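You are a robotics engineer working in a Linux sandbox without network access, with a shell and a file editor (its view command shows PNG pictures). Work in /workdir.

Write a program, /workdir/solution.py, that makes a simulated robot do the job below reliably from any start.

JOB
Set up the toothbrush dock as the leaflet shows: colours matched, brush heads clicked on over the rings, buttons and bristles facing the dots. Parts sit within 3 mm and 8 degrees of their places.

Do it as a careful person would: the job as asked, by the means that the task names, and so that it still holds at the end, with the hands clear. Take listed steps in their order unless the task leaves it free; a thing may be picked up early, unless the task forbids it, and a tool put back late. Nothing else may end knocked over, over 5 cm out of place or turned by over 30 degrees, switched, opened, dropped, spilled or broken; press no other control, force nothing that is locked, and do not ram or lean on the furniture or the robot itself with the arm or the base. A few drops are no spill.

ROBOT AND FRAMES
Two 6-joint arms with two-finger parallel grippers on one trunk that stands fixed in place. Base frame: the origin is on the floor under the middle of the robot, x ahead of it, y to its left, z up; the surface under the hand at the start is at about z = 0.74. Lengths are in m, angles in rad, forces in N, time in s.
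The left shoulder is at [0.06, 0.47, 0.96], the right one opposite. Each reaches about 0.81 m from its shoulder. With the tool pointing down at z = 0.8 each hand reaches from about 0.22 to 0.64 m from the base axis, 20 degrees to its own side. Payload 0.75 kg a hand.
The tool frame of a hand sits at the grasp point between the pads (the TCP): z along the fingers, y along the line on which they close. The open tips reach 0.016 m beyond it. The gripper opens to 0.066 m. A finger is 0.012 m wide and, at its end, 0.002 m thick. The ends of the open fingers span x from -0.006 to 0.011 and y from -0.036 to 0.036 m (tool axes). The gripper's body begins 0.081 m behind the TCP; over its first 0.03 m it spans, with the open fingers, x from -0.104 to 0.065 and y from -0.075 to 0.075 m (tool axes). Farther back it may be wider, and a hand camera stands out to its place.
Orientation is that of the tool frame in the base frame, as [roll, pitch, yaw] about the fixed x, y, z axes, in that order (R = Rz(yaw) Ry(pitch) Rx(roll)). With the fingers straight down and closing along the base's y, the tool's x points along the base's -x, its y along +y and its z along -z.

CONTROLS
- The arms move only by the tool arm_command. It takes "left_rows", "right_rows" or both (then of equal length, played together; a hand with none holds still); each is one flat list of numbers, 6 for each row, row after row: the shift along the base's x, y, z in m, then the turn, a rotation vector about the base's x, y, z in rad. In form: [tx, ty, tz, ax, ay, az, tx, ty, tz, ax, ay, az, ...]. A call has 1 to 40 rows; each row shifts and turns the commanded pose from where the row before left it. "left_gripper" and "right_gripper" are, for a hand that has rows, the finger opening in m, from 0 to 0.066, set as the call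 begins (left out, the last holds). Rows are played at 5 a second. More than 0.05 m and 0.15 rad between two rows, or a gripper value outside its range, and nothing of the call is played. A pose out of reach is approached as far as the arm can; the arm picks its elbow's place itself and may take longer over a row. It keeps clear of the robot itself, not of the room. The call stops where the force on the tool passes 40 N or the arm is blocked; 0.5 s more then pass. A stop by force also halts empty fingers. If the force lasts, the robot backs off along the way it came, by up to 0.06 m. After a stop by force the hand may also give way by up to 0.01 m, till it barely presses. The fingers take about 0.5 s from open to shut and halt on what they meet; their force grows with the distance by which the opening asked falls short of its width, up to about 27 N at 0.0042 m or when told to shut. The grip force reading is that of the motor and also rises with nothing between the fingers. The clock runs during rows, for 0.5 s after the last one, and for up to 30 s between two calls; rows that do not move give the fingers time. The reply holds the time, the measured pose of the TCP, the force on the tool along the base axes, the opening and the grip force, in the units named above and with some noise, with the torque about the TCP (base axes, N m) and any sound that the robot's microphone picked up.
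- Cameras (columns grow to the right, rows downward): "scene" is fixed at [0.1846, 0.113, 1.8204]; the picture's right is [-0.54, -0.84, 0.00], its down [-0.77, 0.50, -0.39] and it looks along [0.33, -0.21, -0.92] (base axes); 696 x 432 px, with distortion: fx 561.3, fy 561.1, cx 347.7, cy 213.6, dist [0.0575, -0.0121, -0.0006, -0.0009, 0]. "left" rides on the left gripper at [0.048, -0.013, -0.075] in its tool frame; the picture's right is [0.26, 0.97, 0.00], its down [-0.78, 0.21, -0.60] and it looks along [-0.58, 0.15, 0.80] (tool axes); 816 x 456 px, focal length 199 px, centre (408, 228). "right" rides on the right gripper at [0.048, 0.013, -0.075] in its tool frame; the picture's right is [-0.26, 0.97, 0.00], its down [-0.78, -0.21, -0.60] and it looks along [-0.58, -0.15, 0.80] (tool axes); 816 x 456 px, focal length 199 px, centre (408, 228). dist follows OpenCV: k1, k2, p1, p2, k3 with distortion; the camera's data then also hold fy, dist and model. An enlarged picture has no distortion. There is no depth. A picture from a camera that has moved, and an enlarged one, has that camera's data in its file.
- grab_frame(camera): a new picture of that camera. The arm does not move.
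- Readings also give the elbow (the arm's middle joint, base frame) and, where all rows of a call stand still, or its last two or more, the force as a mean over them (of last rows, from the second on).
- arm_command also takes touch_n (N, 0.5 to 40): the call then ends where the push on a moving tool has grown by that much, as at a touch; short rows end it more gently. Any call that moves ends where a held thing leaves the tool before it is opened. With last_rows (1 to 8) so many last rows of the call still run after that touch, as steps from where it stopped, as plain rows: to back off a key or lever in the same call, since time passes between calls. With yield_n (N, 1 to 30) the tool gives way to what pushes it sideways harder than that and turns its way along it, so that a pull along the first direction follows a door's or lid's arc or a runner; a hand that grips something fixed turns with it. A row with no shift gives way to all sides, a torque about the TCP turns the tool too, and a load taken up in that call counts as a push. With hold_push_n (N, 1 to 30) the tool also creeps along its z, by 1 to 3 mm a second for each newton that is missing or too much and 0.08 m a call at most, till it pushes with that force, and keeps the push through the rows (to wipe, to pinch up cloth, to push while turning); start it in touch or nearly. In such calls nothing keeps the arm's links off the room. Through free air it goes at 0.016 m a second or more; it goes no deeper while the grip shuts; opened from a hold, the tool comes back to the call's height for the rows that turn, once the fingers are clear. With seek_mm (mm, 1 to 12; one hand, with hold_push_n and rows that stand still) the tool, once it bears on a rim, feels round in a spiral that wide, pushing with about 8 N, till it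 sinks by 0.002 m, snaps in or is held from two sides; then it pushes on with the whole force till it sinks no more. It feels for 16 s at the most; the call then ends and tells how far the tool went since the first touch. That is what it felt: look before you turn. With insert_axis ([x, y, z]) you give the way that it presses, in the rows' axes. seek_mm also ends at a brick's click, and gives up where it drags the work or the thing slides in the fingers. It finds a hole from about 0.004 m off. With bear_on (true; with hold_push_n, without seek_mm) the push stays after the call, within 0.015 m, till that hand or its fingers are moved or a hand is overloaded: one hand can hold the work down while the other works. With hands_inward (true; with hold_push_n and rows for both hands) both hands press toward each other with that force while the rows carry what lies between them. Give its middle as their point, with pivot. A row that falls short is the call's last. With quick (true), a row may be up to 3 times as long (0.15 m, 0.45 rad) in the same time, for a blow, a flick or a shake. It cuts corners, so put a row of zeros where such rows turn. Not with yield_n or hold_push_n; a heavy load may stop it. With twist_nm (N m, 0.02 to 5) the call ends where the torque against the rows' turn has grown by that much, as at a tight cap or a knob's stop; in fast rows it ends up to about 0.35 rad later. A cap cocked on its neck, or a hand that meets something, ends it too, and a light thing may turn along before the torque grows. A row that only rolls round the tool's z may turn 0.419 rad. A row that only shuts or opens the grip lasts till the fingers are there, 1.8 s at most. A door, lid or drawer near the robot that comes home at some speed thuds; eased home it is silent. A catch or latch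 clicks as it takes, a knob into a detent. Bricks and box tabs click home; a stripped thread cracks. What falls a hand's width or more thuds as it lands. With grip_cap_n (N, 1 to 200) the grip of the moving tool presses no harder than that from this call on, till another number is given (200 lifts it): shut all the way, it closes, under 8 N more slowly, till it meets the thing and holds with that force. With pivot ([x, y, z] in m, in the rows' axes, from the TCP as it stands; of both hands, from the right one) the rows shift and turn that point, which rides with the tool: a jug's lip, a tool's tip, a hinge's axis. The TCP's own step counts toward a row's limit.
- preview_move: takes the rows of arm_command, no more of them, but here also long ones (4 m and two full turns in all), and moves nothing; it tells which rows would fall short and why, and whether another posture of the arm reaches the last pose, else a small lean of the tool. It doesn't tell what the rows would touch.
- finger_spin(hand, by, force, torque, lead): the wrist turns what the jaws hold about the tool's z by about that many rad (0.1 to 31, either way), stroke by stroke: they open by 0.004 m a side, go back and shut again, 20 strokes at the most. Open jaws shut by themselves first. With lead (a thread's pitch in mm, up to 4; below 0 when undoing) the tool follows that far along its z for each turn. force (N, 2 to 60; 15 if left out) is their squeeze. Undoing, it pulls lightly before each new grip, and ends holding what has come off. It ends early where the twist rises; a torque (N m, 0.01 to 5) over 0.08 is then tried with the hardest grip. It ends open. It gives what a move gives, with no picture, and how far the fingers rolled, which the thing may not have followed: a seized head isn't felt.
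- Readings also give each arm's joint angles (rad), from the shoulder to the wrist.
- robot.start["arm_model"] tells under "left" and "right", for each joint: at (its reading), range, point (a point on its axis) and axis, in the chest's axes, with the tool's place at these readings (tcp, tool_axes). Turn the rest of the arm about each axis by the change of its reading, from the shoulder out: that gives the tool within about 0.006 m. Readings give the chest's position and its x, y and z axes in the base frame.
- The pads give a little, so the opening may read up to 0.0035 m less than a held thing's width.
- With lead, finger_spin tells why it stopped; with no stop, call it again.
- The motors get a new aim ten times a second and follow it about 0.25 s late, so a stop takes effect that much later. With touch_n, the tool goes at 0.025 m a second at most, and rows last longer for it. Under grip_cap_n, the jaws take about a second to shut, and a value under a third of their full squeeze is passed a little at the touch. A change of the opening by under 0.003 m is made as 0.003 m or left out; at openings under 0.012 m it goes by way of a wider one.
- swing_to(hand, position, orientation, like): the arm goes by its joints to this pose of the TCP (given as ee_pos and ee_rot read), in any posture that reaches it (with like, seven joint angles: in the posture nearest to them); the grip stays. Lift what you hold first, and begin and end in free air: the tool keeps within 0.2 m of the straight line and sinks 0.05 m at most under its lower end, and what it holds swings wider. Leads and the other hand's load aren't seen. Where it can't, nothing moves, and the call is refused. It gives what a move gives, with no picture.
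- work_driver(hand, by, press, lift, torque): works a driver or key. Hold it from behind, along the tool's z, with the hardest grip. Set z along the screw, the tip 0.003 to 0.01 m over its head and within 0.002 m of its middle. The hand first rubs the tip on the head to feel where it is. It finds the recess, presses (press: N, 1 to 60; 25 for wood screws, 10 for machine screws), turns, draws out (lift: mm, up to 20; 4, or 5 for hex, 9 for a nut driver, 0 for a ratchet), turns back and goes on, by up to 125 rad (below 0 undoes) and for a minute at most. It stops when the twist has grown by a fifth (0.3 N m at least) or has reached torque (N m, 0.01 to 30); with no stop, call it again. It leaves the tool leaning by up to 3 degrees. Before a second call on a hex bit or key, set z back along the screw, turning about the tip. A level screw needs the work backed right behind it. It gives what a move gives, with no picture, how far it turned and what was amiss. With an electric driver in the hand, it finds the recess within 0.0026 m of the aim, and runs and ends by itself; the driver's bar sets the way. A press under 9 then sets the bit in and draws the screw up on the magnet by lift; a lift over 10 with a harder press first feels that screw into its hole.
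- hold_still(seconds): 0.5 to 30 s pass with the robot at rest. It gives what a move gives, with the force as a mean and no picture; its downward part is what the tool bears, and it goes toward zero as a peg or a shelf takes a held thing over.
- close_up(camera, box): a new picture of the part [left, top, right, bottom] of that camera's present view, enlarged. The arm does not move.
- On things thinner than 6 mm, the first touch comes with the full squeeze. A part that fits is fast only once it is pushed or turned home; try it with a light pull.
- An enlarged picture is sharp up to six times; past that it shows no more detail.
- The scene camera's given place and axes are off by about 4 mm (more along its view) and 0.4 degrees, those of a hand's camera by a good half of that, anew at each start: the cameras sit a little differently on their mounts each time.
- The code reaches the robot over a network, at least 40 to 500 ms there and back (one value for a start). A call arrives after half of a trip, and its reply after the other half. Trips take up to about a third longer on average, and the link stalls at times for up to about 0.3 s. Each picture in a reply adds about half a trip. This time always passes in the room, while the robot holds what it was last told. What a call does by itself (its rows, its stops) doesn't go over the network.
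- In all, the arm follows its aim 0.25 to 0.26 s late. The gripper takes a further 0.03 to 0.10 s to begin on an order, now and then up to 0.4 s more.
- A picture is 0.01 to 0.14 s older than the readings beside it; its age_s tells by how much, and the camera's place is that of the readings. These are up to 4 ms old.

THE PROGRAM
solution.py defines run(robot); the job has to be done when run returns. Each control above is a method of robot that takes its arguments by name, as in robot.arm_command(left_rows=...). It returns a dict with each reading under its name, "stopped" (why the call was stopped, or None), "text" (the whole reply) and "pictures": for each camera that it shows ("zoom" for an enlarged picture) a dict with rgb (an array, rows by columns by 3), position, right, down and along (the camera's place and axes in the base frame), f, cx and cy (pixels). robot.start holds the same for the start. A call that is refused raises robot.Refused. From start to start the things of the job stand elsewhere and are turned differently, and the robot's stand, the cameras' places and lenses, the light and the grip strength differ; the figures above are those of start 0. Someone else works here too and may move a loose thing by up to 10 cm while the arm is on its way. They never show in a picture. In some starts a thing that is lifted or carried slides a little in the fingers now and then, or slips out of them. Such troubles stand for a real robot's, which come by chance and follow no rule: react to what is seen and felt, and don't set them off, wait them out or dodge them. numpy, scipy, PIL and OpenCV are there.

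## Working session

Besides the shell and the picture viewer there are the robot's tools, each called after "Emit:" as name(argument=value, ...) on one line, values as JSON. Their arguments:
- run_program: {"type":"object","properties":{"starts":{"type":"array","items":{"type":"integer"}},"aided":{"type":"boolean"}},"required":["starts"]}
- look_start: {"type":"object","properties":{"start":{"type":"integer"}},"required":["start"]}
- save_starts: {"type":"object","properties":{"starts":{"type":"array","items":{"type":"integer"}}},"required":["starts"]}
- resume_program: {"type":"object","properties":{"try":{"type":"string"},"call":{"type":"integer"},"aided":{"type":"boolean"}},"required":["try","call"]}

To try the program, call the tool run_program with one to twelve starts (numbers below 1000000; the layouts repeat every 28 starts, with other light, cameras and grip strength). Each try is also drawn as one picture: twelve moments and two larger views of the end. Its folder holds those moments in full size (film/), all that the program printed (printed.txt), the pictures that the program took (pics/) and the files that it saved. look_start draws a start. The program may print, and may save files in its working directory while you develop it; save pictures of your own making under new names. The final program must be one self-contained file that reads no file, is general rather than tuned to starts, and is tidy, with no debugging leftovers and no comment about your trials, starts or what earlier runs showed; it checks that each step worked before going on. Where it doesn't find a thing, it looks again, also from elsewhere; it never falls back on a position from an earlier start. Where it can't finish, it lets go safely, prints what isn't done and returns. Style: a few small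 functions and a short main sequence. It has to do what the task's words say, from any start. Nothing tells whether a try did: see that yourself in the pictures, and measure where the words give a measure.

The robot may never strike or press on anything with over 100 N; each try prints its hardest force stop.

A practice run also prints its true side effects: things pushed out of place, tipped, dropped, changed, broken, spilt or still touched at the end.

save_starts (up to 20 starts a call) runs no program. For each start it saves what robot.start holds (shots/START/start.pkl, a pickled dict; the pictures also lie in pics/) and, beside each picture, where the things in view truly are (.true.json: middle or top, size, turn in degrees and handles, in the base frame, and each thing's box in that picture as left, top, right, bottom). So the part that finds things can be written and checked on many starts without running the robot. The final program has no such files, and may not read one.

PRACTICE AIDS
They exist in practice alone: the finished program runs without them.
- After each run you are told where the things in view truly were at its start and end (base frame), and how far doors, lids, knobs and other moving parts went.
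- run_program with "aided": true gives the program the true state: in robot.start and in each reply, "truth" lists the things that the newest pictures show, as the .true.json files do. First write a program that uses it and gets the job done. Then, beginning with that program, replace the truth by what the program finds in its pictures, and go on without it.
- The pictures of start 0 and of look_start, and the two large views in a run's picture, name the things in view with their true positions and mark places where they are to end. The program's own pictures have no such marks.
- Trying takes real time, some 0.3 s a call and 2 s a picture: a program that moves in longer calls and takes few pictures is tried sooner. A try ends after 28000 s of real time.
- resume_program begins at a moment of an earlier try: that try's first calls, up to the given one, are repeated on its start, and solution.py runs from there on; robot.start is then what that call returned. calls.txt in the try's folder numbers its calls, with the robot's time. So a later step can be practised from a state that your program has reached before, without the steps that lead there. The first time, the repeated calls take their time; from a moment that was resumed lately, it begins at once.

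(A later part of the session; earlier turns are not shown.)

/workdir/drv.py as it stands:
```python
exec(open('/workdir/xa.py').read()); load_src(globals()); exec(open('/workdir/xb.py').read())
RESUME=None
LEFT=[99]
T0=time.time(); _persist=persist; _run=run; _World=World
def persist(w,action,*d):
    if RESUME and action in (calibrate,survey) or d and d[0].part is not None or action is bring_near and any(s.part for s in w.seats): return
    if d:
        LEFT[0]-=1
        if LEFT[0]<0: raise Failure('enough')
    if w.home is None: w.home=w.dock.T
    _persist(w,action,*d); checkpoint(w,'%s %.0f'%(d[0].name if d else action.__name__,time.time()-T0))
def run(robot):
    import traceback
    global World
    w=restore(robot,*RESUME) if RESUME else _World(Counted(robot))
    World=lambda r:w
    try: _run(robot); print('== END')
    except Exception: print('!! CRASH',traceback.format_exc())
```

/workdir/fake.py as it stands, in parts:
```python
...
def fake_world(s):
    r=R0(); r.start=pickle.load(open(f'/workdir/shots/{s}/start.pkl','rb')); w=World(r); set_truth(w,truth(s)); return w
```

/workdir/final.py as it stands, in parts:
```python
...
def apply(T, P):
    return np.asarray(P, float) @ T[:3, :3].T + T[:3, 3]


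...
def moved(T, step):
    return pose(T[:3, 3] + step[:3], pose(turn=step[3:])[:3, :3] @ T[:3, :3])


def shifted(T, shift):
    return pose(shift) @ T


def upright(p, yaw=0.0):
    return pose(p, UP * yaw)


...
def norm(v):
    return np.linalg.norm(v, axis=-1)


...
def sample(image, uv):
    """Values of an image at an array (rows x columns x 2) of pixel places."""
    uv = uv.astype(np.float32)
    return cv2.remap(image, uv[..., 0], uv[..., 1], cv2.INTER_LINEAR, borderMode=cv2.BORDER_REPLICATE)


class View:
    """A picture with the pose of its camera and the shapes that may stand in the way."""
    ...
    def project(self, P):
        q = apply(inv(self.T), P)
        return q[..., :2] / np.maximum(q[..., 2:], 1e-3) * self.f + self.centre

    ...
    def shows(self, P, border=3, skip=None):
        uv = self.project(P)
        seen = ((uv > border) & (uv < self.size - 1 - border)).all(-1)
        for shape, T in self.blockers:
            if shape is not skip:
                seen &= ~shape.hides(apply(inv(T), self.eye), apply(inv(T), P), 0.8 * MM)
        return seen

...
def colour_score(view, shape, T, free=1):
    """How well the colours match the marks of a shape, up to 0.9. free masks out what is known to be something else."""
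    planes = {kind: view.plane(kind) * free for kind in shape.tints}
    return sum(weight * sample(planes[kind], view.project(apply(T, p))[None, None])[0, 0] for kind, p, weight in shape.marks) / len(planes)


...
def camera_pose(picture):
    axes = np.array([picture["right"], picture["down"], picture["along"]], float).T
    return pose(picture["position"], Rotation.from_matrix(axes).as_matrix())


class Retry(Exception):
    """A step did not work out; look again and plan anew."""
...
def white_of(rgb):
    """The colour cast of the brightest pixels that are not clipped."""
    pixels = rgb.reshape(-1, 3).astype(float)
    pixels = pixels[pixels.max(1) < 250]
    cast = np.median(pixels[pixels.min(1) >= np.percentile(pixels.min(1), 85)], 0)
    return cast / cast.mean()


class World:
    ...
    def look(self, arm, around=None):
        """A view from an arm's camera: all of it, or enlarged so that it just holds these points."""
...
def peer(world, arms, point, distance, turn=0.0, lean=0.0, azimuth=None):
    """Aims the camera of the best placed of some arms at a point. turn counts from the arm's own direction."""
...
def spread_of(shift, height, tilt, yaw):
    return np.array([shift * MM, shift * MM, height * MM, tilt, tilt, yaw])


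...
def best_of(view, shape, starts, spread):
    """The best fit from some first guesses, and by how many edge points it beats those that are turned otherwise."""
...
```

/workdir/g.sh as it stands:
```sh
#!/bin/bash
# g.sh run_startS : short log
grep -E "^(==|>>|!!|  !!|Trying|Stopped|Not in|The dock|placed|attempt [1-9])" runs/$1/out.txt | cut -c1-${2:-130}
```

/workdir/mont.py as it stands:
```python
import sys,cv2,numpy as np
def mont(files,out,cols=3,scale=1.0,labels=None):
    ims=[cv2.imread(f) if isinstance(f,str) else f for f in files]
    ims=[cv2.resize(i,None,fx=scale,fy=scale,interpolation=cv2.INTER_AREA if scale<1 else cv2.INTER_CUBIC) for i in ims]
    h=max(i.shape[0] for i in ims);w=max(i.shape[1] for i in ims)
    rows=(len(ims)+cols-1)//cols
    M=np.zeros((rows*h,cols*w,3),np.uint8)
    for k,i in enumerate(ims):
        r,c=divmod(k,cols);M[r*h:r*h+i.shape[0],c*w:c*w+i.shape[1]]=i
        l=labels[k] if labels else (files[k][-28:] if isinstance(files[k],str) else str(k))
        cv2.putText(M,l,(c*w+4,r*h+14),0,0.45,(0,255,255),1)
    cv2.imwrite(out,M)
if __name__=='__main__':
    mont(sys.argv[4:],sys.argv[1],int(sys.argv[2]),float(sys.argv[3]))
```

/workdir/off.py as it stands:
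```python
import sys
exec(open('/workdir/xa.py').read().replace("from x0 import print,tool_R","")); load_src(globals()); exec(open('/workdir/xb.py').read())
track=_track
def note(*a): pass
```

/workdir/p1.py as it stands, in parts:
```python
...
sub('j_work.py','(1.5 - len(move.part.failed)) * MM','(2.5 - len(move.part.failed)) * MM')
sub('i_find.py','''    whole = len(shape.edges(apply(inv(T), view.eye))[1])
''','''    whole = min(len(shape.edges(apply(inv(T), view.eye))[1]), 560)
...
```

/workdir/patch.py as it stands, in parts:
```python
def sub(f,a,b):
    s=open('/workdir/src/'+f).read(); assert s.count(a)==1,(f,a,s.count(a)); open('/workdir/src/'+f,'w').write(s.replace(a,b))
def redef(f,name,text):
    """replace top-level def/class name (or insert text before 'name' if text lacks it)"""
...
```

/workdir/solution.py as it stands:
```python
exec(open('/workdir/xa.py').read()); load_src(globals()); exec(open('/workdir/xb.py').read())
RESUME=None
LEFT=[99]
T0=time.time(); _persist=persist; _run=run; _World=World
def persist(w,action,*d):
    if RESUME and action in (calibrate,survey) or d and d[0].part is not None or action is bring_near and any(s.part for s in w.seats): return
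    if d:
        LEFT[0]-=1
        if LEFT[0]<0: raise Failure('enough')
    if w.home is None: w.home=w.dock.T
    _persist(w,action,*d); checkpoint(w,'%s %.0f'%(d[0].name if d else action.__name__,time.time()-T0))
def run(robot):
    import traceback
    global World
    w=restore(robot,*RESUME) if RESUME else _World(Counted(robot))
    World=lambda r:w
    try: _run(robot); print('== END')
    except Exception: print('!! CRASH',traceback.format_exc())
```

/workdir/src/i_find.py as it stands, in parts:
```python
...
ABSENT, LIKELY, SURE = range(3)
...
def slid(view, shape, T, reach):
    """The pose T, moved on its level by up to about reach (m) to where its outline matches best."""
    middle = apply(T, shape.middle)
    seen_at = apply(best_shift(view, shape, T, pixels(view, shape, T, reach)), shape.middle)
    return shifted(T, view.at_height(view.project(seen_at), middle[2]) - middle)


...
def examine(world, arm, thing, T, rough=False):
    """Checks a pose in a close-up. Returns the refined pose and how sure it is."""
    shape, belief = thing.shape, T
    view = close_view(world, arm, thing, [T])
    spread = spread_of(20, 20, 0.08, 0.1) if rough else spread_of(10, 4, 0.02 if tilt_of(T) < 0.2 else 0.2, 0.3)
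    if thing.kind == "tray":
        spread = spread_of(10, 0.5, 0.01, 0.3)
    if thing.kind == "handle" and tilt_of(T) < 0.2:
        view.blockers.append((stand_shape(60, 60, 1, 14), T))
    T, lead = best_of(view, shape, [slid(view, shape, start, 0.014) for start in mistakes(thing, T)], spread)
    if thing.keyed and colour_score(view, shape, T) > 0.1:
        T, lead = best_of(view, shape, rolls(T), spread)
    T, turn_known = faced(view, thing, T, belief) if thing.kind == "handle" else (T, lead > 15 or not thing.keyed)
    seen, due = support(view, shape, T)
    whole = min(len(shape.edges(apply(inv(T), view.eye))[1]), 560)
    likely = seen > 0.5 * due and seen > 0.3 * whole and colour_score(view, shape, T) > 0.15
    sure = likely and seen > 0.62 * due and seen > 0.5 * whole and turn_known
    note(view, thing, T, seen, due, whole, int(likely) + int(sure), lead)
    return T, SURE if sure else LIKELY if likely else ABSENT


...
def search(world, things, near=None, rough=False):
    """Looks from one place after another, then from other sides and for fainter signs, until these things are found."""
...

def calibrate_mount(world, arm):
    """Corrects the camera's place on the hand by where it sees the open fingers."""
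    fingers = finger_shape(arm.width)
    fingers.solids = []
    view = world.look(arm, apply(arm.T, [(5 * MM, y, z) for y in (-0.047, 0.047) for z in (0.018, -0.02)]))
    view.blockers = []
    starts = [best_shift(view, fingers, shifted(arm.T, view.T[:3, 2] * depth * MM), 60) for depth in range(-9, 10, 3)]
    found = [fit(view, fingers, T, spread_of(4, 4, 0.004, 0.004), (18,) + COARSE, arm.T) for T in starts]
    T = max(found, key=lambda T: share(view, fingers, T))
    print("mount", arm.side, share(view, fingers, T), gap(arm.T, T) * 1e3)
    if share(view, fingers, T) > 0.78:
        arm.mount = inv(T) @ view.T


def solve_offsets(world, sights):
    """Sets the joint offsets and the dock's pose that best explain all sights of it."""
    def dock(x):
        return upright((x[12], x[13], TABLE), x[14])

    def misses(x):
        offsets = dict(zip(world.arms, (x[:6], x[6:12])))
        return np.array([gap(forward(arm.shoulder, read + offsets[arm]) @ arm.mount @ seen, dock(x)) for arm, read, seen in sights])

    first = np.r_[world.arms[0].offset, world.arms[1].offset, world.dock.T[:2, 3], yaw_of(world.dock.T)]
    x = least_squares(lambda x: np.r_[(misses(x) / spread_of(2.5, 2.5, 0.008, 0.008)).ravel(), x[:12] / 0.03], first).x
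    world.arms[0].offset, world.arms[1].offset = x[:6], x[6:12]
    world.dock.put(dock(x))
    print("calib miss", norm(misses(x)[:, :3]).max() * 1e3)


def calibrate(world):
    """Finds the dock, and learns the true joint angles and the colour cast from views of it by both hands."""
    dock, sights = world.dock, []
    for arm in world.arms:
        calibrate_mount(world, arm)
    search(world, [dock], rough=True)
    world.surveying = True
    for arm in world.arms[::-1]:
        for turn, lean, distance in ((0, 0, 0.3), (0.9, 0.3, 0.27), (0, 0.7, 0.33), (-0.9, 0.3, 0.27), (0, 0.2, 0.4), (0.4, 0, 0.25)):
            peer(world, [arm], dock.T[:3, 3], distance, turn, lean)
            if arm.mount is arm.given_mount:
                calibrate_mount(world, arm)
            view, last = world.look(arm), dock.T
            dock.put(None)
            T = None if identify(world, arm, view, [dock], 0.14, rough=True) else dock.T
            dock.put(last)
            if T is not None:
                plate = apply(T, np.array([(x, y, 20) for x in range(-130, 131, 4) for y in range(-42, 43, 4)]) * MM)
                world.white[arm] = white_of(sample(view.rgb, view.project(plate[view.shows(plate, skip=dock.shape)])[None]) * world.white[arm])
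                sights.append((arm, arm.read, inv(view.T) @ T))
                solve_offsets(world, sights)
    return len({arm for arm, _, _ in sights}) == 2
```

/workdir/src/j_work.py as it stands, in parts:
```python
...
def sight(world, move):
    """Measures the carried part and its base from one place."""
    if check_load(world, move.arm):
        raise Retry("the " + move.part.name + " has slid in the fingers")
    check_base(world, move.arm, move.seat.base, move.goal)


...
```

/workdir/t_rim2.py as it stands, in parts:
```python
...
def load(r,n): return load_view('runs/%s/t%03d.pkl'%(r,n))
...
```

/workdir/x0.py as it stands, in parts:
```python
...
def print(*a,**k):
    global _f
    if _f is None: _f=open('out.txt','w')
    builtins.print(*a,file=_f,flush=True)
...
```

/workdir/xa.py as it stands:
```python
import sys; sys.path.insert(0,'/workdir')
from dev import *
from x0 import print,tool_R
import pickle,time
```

```bash
cd /workdir && for f in runs/04[2-9]*/out.txt; do echo -n "$(grep 'calib miss' $f | awk '{if($3>m)m=$3}END{printf "%.1f/%d ",m,NR}')"; done; echo; cat patch.py; cat build.py
```

```text
1.9/12 1.7/11 1.2/12 1.4/12 1.4/11 1.2/12 1.5/10 1.1/9 1.0/11 1.7/12 2.1/11 0.9/7 1.7/11 1.4/11 2.2/12 1.8/12 1.4/11 1.3/12 0.0/0 0.0/0 0.0/0 0.0/0 0.9/10 1.8/11 1.4/12 1.8/12 1.7/11 1.2/12 1.5/11 1.3/49 1.6/12 2.5/11 1.4/11 1.3/12 
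def sub(f,a,b):
    s=open('/workdir/src/'+f).read(); assert s.count(a)==1,(f,a,s.count(a)); open('/workdir/src/'+f,'w').write(s.replace(a,b))
def redef(f,name,text):
    """replace top-level def/class name (or insert text before 'name' if text lacks it)"""
    import re
    s=open('/workdir/src/'+f).read()
    m=re.search(r'^(def|class) '+name+r'\b.*?(?=^\S|\Z)',s,re.S|re.M)
    m=re.search(r'^(?:def|class) '+name+r'\b[^\n]*\n(?:(?:[ \t][^\n]*)?\n)*',s+'\n',re.M)
    assert m,name
    new=s[:m.start()]+(text.strip('\n')+'\n\n\n' if text.strip() else '')+s[m.end():]
    open('/workdir/src/'+f,'w').write(new.rstrip('\n')+'\n')
import glob,re,ast,sys
HEAD='''"""Sets up the toothbrush dock: handles, rings, brush heads, then beaker and timer.

Parts are found and measured by fitting their outlines to the hand cameras' pictures. Every carry is
planned from those measurements, corrected by sight on the way, and checked before the next one begins.
"""
'''
out=''
for f in sorted(glob.glob('/workdir/src/*.py')):
    s=open(f).read()
    if 'z_main' not in f:
        s=''.join(l for l in s.splitlines(True) if not re.match(r'\s*(print\((?!"Trying again)|note\()',l))
    s=s.replace('def note(*a):\n    pass\n\n\n','')
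    out+=s
out=HEAD+out
tree=ast.parse(out)
names=[n.id for n in ast.walk(tree) if isinstance(n,ast.Name) and isinstance(n.ctx,ast.Load)]+[n.attr for n in ast.walk(tree) if isinstance(n,ast.Attribute) and isinstance(n.ctx,ast.Load)]
for n in ast.walk(tree):
    if isinstance(n,(ast.FunctionDef,ast.ClassDef)) and n.name not in names and n.name not in('run','__init__'): print('unused def',n.name)
    if isinstance(n,ast.Attribute) and isinstance(n.ctx,ast.Store) and n.attr not in names: print('unused attr',n.attr)
    if isinstance(n,ast.FunctionDef):
        loc={m.id for m in ast.walk(n) if isinstance(m,ast.Name) and isinstance(m.ctx,ast.Load)}
        for v in {m.id for m in ast.walk(n) if isinstance(m,ast.Name) and isinstance(m.ctx,ast.Store)}|{a.arg for a in n.args.args}:
            if v not in loc and v not in('_','self'): print('unused local',n.name,v)
for n in tree.body:
    if isinstance(n,ast.Assign):
        for m in ast.walk(n):
            if isinstance(m,ast.Name) and isinstance(m.ctx,ast.Store) and m.id not in names: print('unused const',m.id)
open('/workdir/final.py','w').write(out); print(len(out.splitlines()),'lines; longest',max(map(len,out.splitlines())))
```

```bash
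cd /workdir && cp -r src src_049 && cat > /tmp/p.py <<'E'
exec(open('patch.py').read())
sub('i_find.py','''    likely = seen > 0.5 * due and seen > 0.3 * whole and colour_score(view, shape, T) > 0.15''',
'''    likely = seen > 0.5 * due and seen > 0.3 * whole and (thing is world.dock or colour_score(view, shape, T) > 0.15)''')
sub('i_find.py','''    """Sets the joint offsets and the dock's pose that best explain all sights of it."""''',
'''    """Sets the joint offsets and the dock's pose that best explain all sights of it. Returns whether they agree."""''')
sub('i_find.py','''    print("calib miss", norm(misses(x)[:, :3]).max() * 1e3)
''','''    print("calib miss", norm(misses(x)[:, :3]).max() * 1e3)
    return norm(misses(x)[:, :3]).max() < 5 * MM
''')
redef('i_find.py','calibrate','''
def calibrate(world):
    """Finds the dock, and learns the true joint angles and the colour cast from views of it by both hands."""
    dock, sights = world.dock, []
    for arm in world.arms:
        calibrate_mount(world, arm)
    dock.put(None)
    search(world, [dock], rough=True)
    world.surveying = True
    for arm in world.arms[::-1]:
        for turn, lean, distance in ((0, 0, 0.3), (0.9, 0.3, 0.27), (0, 0.7, 0.33), (-0.9, 0.3, 0.27), (0, 0.2, 0.4), (0.4, 0, 0.25)):
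            peer(world, [arm], dock.T[:3, 3], distance, turn, lean)
            if arm.mount is arm.given_mount:
                calibrate_mount(world, arm)
            view, last = world.look(arm), dock.T
            T, grade = examine(world, arm, dock, slid(view, dock.shape, last, 0.055), rough=True)
            dock.put(last)
            if grade == SURE:
                plate = apply(T, np.array([(x, y, 20) for x in range(-130, 131, 4) for y in range(-42, 43, 4)]) * MM)
                world.white[arm] = white_of(sample(view.rgb, view.project(plate[view.shows(plate, skip=dock.shape)])[None]) * world.white[arm])
                sights.append((arm, arm.read, inv(view.T) @ T))
                if not solve_offsets(world, sights):
                    raise Retry("the dock has moved")
    return all(sum(sight[0] is arm for sight in sights) > 1 for arm in world.arms)
''')
E
python3 /tmp/p.py; grep -n "OK\|maybe" runs/04[2-9]*/out.txt | grep " dock " | awk '{print $7,$0}' | grep -o "TRUE \[[^]]*\]" | tr -d 'TRUE[]' | awk '{d=sqrt($1*$1+$2*$2); if(d>20)print d,$3}' | sort -n | tail
```

```text
20.102 1.1
21.4149 -4.5
22.8079 -6.
22.8484 -5.1
27.8614 7.4
```

```bash
cd /workdir && cat > t_far.py <<'E'
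exec(open('off.py').read())
import json
w=fake_world(12); d=w.dock; T0=upright((.565,-.114,.74),49.5*DEG)
rng=np.random.default_rng(0)
for n in (34,38,43,47,52,56):
    f='runs/049_start152/pics/%03d_left'%n
    p=json.load(open(f+'.json')); p['rgb']=cv2.imread(f+'.png')[...,::-1]
    v=View(p,camera_pose(p),white_of(p['rgb']))
    for r in (.04,.06,.08):
      for mode in ((.055,),(.1,),(.1,.04)):
        ok=0
        for a in np.arange(8)*45*DEG:
            T=moved(T0,np.r_[r*np.cos(a),r*np.sin(a),rng.normal()*.01,0,0,rng.normal()*.05])
            for m in mode: T=slid(v,d.shape,T,m)
            ok+=norm(gap(T,T0)[:2])<.02
        print(ok,end=' ')
      print('|',end=' ')
    print()
E
python3 t_far.py
```

```text
6 7 8 | 5 7 7 | 0 2 6 | 
5 5 5 | 3 6 3 | 0 5 2 | 
5 6 7 | 2 6 3 | 2 1 5 | 
8 7 6 | 5 6 6 | 1 5 5 | 
7 8 6 | 4 5 6 | 0 2 5 | 
6 5 6 | 4 6 7 | 1 4 6 | 
```

```bash
cd /workdir && cat > t_far.py <<'E'
exec(open('off.py').read())
import json,time
w=fake_world(12); d=w.dock; T0=upright((.565,-.114,.74),49.5*DEG)
rng=np.random.default_rng(0)
for n in (34,38,43,47,52,56):
    f='runs/049_start152/pics/%03d_left'%n
    p=json.load(open(f+'.json')); p['rgb']=cv2.imread(f+'.png')[...,::-1]
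    v=View(p,camera_pose(p),white_of(p['rgb'])); t=time.time()
    for r in (.04,.06,.08):
        ok=0
        for a in np.arange(4)*90*DEG+r*20:
            T=moved(T0,np.r_[r*np.cos(a),r*np.sin(a),rng.normal()*.01,0,0,rng.normal()*.05])
            steps=(-.05,0,.05)
            T=best_of(v,d.shape,[slid(v,d.shape,shifted(T,(x,y,0)),.035) for x in steps for y in steps],spread_of(20,20,.08,.1))[0]
            ok+=norm(gap(T,T0)[:2])<.02
        print(ok,end=' ')
    print('%.1f'%((time.time()-t)/12))
E
python3 t_far.py
```

```text
4 4 3 0.7
4 4 3 0.7
4 3 4 0.6
4 4 4 0.6
4 4 3 0.6
4 4 3 0.6
```

```bash
cd /workdir && cat > /tmp/p.py <<'E'
exec(open('patch.py').read())
sub('i_find.py','''            T, grade = examine(world, arm, dock, slid(view, dock.shape, last, 0.055), rough=True)
''','''            guesses = [slid(view, dock.shape, shifted(last, (x, y, 0)), 0.035) for x in (-0.05, 0, 0.05) for y in (-0.05, 0, 0.05)]
            T, grade = examine(world, arm, dock, best_of(view, dock.shape, guesses, spread_of(20, 20, 0.08, 0.1))[0], rough=True)
''')
E
python3 /tmp/p.py; ./g.sh 049_start152 170 | grep -n "turn \|Trying\|>>\|line up\|placed head" | sed -n 1,70p
```

```text
4:>> yellow handle left 10.2 spot [ 1.8  0.  96.7] lean 15
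6:>> yellow handle right 0.4 yellow handle [ 0.   0.  82.9] lean 30
9:>> blue handle left 9.5 spot [ 0.   0.  82.9] lean 30
11:>> blue handle right 0.2 blue handle [ 0.   0.  82.9] lean 30
14:>> pink handle left 9.4 spot [ 0.   0.  82.9] lean 30
16:>> pink handle right 0.2 pink handle [ 0.   0.  82.9] lean 30
20:>> teal handle left 9.6 spot [-0.   0.  82.9] lean 30
22:>> teal handle right 0.2 teal handle [ 0.   0.  82.9] lean 30
25:>> yellow ring right 2.5 yellow ring [-1.5 -2.6 18.4] lean 30
28:>> blue ring right 2.2 blue ring [ 0.   3.  18.4] lean 30
31:>> pink ring right 2.2 pink ring [ 1.5 -2.6 18.4] lean 30
34:>> teal ring right 2.5 teal ring [ 0.3 -0.1 18. ] lean 15
37:>> yellow brush head right 6.6 yellow brush head [-1.3  0.7 21.5] lean 30
39:placed head yellow brush head 0.83 [  1.4   0.7   0.1  -6.9   1.7 -35.3]
41:>> blue brush head right 4.9 blue brush head [-1.3 -0.7 21.5] lean 30
44:Trying again: the head has turned in the fingers
45:Trying again: the head has turned in the fingers
46:Trying again: the head has turned in the fingers
48:placed head blue brush head 0.87 [  0.3   0.7   0.3  -4.2  -4.8 -34.9]
50:>> pink brush head right 3.1 pink brush head [ 0.7  0.7 21.6] lean 15
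52:placed head pink brush head 0.66 [-0.4  1.6 -2.9 -0.4 16.4 70.1]
54:>> teal brush head right 2.5 teal brush head [ 0.5 -0.9 21.6] lean 15
56:placed head teal brush head 0.56 [ -1.1   0.6  -1.7  -2.   -1.5 174.6]
57:Trying again: the head does not sit right
58:>> teal brush head right 4.5 teal brush head [ 0.7  0.7 21.6] lean 15
59:placed head teal brush head 0.40 [ 0.8 -3.6  3.4 -3.4 13.9  0.3]
61:>> timer right 1.6 timer [-1.2 -2.1 82.4] lean 40
64:>> beaker right 15.3 spot [ 0.   0.  74.9] lean 30
66:>> beaker left 6.0 beaker [ 3.7 -0.  55.9] lean 62
```

```bash
cd /workdir && sed -n '/>> blue brush head/,/== checkpoint/p' runs/049_start152/out.txt | grep -v "^  h \|pick miss" | cut -c1-170
```

```text
>> blue brush head right 4.9 blue brush head [-1.3 -0.7 21.5] lean 30
  t335 c906 head 0.88 [ 0.8 -3.  -0.7 -5.3 -1.7 -3.1] z3.9 TRUE [ 0.2 -0.8  0.7] dyaw 1.1 tilt 0
  t336 c908 head 0.91 [-0.4 -0.2 -0.1 -0.   0.1  8.9] z2.7 TRUE [ 0.6 -0.6  0.8] dyaw 0.6 tilt 0
  t337 c910 head 0.84 [-0.2  0.2  0.2  2.8  0.5 -3.1] z2.4 TRUE [ 0.7 -0.6  0.6] dyaw 0.7 tilt 0
  t338 c912 head 0.78 [  0.5   0.4   0.4 -19.6 -11.3   0.6] z1.9 TRUE [ 0.7 -1.8  0.2] dyaw 0.7 tilt 0
width 11.9 14.0
  t339 c916 head 0.80 [-0.8  0.8  1.6 -5.   5.3 12.2] z1.6 TRUE [ 1.6 -1.3 -0.5] dyaw 8.1 tilt 1
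  > 3.0 blue brush head
  t340 c918 head 0.77 [-0.1  0.1  0.   2.1 -0.2 10.9] z1.5 TRUE [ 7.1 -4.   0.6] dyaw 7.6 tilt 1
turn 8 prom 32 top 39
  t341 c919 head no 0/0/0 col 0.35 z3.6 at [542.1 -92.9 929.9] yaw 58 tilt 0 lead 0 TRUE [ 7.1 -4.   1.1] dyaw -0.4 tilt 1
  t342 c920 head 0.88 [  0.2  -0.1  -0.    5.6 -10.9  -0. ] z1.5 TRUE [ 7.5 -3.4  1.3] dyaw -0.4 tilt 1
  t343 c921 blue handle 0.58 [ 0.3  3.3 -3.5 10.  12.4  5. ] z2.4 TRUE [ 6.5 -4.4  3.8] dyaw 0.1 tilt 0
  t344 c924 head 0.88 [ 0.1  0.  -0.  -1.4 -1.   3.7] z1.5 TRUE [ 7.3 -3.5  0.8] dyaw -0.5 tilt 3
  t345 c925 blue handle 0.67 [ 0.4 -2.8  2.4 -6.5 -6.2 -2.9] z2.3 TRUE [ 6.6 -2.1  1.4] dyaw 0.5 tilt 0
  t346 c931 head 0.84 [-0.   0.1 -0.  -0.2  0.5  1.7] z1.5 TRUE [ 6.6 -3.7  0.5] dyaw -1.4 tilt 1
  t347 c932 blue handle 0.72 [ 0.1 -0.2  0.1 -1.8  2.1  0.6] z2.2 TRUE [ 6.4 -2.   1.3] dyaw 0.3 tilt 0
attempt 0 head [-0.4 -0.5 15.8 17.3  5.  -3.9]
  t348 c936 head 0.85 [-0.  -0.1  0.1  2.2 -2.2  2.9] z1.5 TRUE [ 6.8 -3.   0.6] dyaw -1.0 tilt 2
  t349 c937 blue handle 0.71 [-0.2 -0.4 -0.  -1.6 -1.   2.9] z2.3 TRUE [ 6.7 -1.7  1.3] dyaw 0.2 tilt 0
  t350 c945 head 0.86 [-0.   0.  -0.   0.8  0.1 -1. ] z1.5 TRUE [ 6.5 -3.6  0.5] dyaw -0.6 tilt 1
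  t351 c946 blue handle 0.72 [ 0.4  1.2 -0.1 -3.8  7.   0.9] z2.2 TRUE [ 5.8 -2.2  1.4] dyaw 0.3 tilt 1
attempt 1 head [  0.1  -1.   15.9  20.2 -11.5  -0.2]
  t352 c950 head 0.84 [ 0.  -0.   0.  -3.3  0.7  0.9] z1.5 TRUE [ 6.9 -3.1  1.1] dyaw -1.2 tilt 3
  t353 c951 blue handle 0.70 [-0.7 -1.3 -0.2  2.2 -4.8  1.9] z2.3 TRUE [ 6.8 -1.8  1.6] dyaw 0.3 tilt 0
  t354 c960 head 0.86 [-0.  -0.1  0.  -3.9  1.9  1.6] z1.3 TRUE [ 7.3 -3.2  1.4] dyaw -1.2 tilt 2
  t355 c961 blue handle 0.69 [  0.7  -0.2  -1.  -11.4  -1.8  -4.5] z2.1 TRUE [ 6.2 -2.4  2.6] dyaw 0.6 tilt 0
attempt 2 head [ 0.1 -0.2 11.1 15.9 11.6 -7.9]
turn 30 prom 24 top 36
  t356 c962 head no 0/0/0 col 0.48 z3.6 at [545.5 -90.  904.4] yaw 79 tilt 1 lead 0 TRUE [ 6.6 -2.8  0.6] dyaw -31.2 tilt 2
Trying again: the head has turned in the fingers
  > 2.3 blue brush head
turn 2 prom 21 top 34
  t357 c964 head no 0/0/0 col 0.47 z3.6 at [545.2 -90.1 903.5] yaw 81 tilt 1 lead 0 TRUE [ 6.8 -3.8  1.5] dyaw -33.1 tilt 2
line up [ -0.1  -0.2  10.1  24.7  15.3 549.6]
turn -22 prom 27 top 37
  t358 c966 head no 0/0/0 col 0.27 z3.6 at [545.4 -89.5 903.3] yaw 28 tilt 1 lead 0 TRUE [ 6.  -4.1  0.7] dyaw -11.0 tilt 2
Trying again: the head has turned in the fingers
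  > 2.5 blue brush head
turn -12 prom 18 top 33
  t359 c968 head no 0/0/0 col 0.35 z3.6 at [545.  -89.1 903.7] yaw 16 tilt 1 lead 0 TRUE [ 5.4 -4.5  1.3] dyaw 1.0 tilt 2
Trying again: the head has turned in the fingers
  > 2.9 blue brush head
turn 2 prom 22 top 37
  t360 c970 head no 0/0/0 col 0.28 z3.6 at [544.5 -89.2 904. ] yaw 18 tilt 1 lead 0 TRUE [ 5.9 -4.4  1. ] dyaw -1.0 tilt 2
line up [  -0.9    0.7   10.7   14.2    4.3 -551.9]
turn 2 prom 38 top 45
  t361 c972 head no 0/0/0 col 0.31 z3.6 at [544.8 -89.4 903.7] yaw 52 tilt 1 lead 0 TRUE [ 7.3 -3.3  1.3] dyaw -3.7 tilt 2
line up [-0.5  0.5 10.3 19.2 11.8 36.2]
  F 10 [ 2.1  0.4  6.   5.7 -5.6  7.5] [6.7, 4.5, 10.4]
  F 13 [ 0.8  0.2  5.8  2.4 -2.4 -1.6] [7.1, 4.1, 12.9]
  F 16 [-0.  -0.1  5.2  1.2  0.  -1.7] [-0.7, 0.4, 10.8]
  F 19 [-0.4 -0.3  4.7  0.  -0.4  1.9] [-1.1, -0.2, 13.5]
  F 22 [-0.6 -0.9  2.6 -6.   1.1 -0.6] [0.5, 0.8, 13.2]
  F 25 [-0.7 -0.9  2.5 -6.7 -0.5 -1.6] [1.0, 1.8, 15.7]
  !! c979 right ['heard: snap'] None
  F 28 [-1.1 -1.   0.8 -5.5  1.9  3.8] [-1.3, -0.9, 15.4]
  t362 c983 blue handle 0.67 [-1.2  0.   0.8  4.2  6.1  2.5] z2.6 TRUE [ 7.  -2.1  1.9] dyaw 2.2 tilt 0
  t363 c984 head 0.87 [ 0.3  0.7  0.3 -3.7 -4.4 -0. ] z2.7 TRUE [ 7.3 -4.8  0.5] dyaw -3.6 tilt 1
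turn -2 prom 44 top 52
  t364 c985 head no 0/0/0 col 0.73 z5.7 at [545.3 -89.7 894.5] yaw 48 tilt 1 lead 0 TRUE [ 7.3 -4.8  0.5] dyaw -1.6 tilt 1
placed head blue brush head 0.87 [  0.3   0.7   0.3  -4.2  -4.8 -34.9]
== checkpoint 985 blue brush head 2651
```

```bash
cd /workdir && P=runs/049_start152; python3 mont.py v/a.png 2 0.8 $P/t341.jpg $P/t356.jpg $P/t358.jpg $P/t361.jpg; sed -n '/^def head_shape/,/^def /p' src/c_parts.py
```

```text
def head_shape():
    s, tufts, at = Shape(), (4, 4.66, 1), (0, -6.8)
    s.body("any", [(0, 6.92), (16, 6.98), (26, 6.32), (36, 3.73), (58, 3.03)], step=1)
    s.rim("any", (0, 6.92), end=-1, step=0.7)
    s.body("any", [(59, 5.4, 2.4, 2), (78.5, 4.87, 2.5, 1.5), (80, 4, 1.3, 1.2)], step=1)
    s.rim("any", (80, 4, 1.3, 1.2), end=1, step=0.8)
    s.body("sky", [(60.2, *tufts), (78.1, *tufts)], at, step=1)
    s.rim("sky", (60.2, *tufts), at, end=-1, step=0.7)
    s.rim("sky", (78.1, *tufts), at, end=1, step=0.7)
    s.mark("sky", [(0, -6, z) for z in (62, 69, 75)], circle(18, 69, 4) + [(0, -6, 45)])
    return s


def timer_shape():
```

View /workdir/v/a.png

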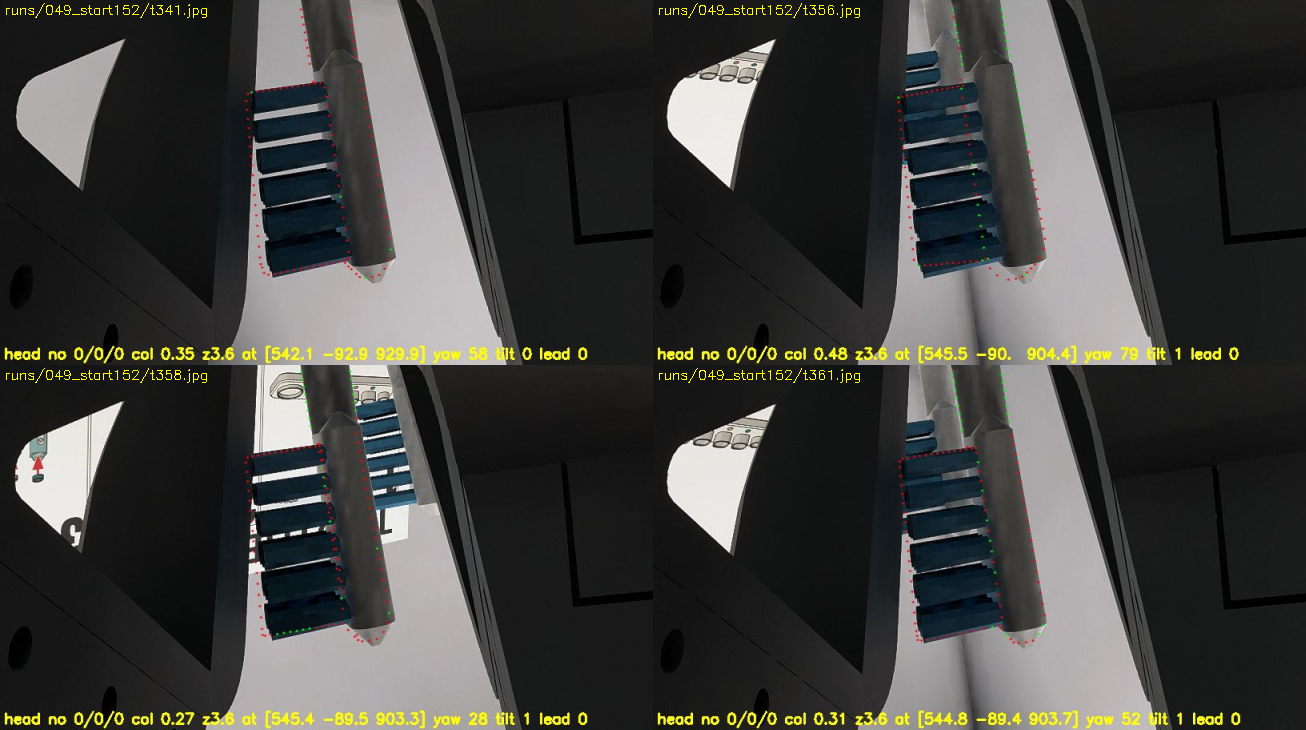

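```bash
cd /workdir && cp drv.py solution.py && python3 -c "exec(open('off.py').read()); print('ok')"
```

```text
ok
```

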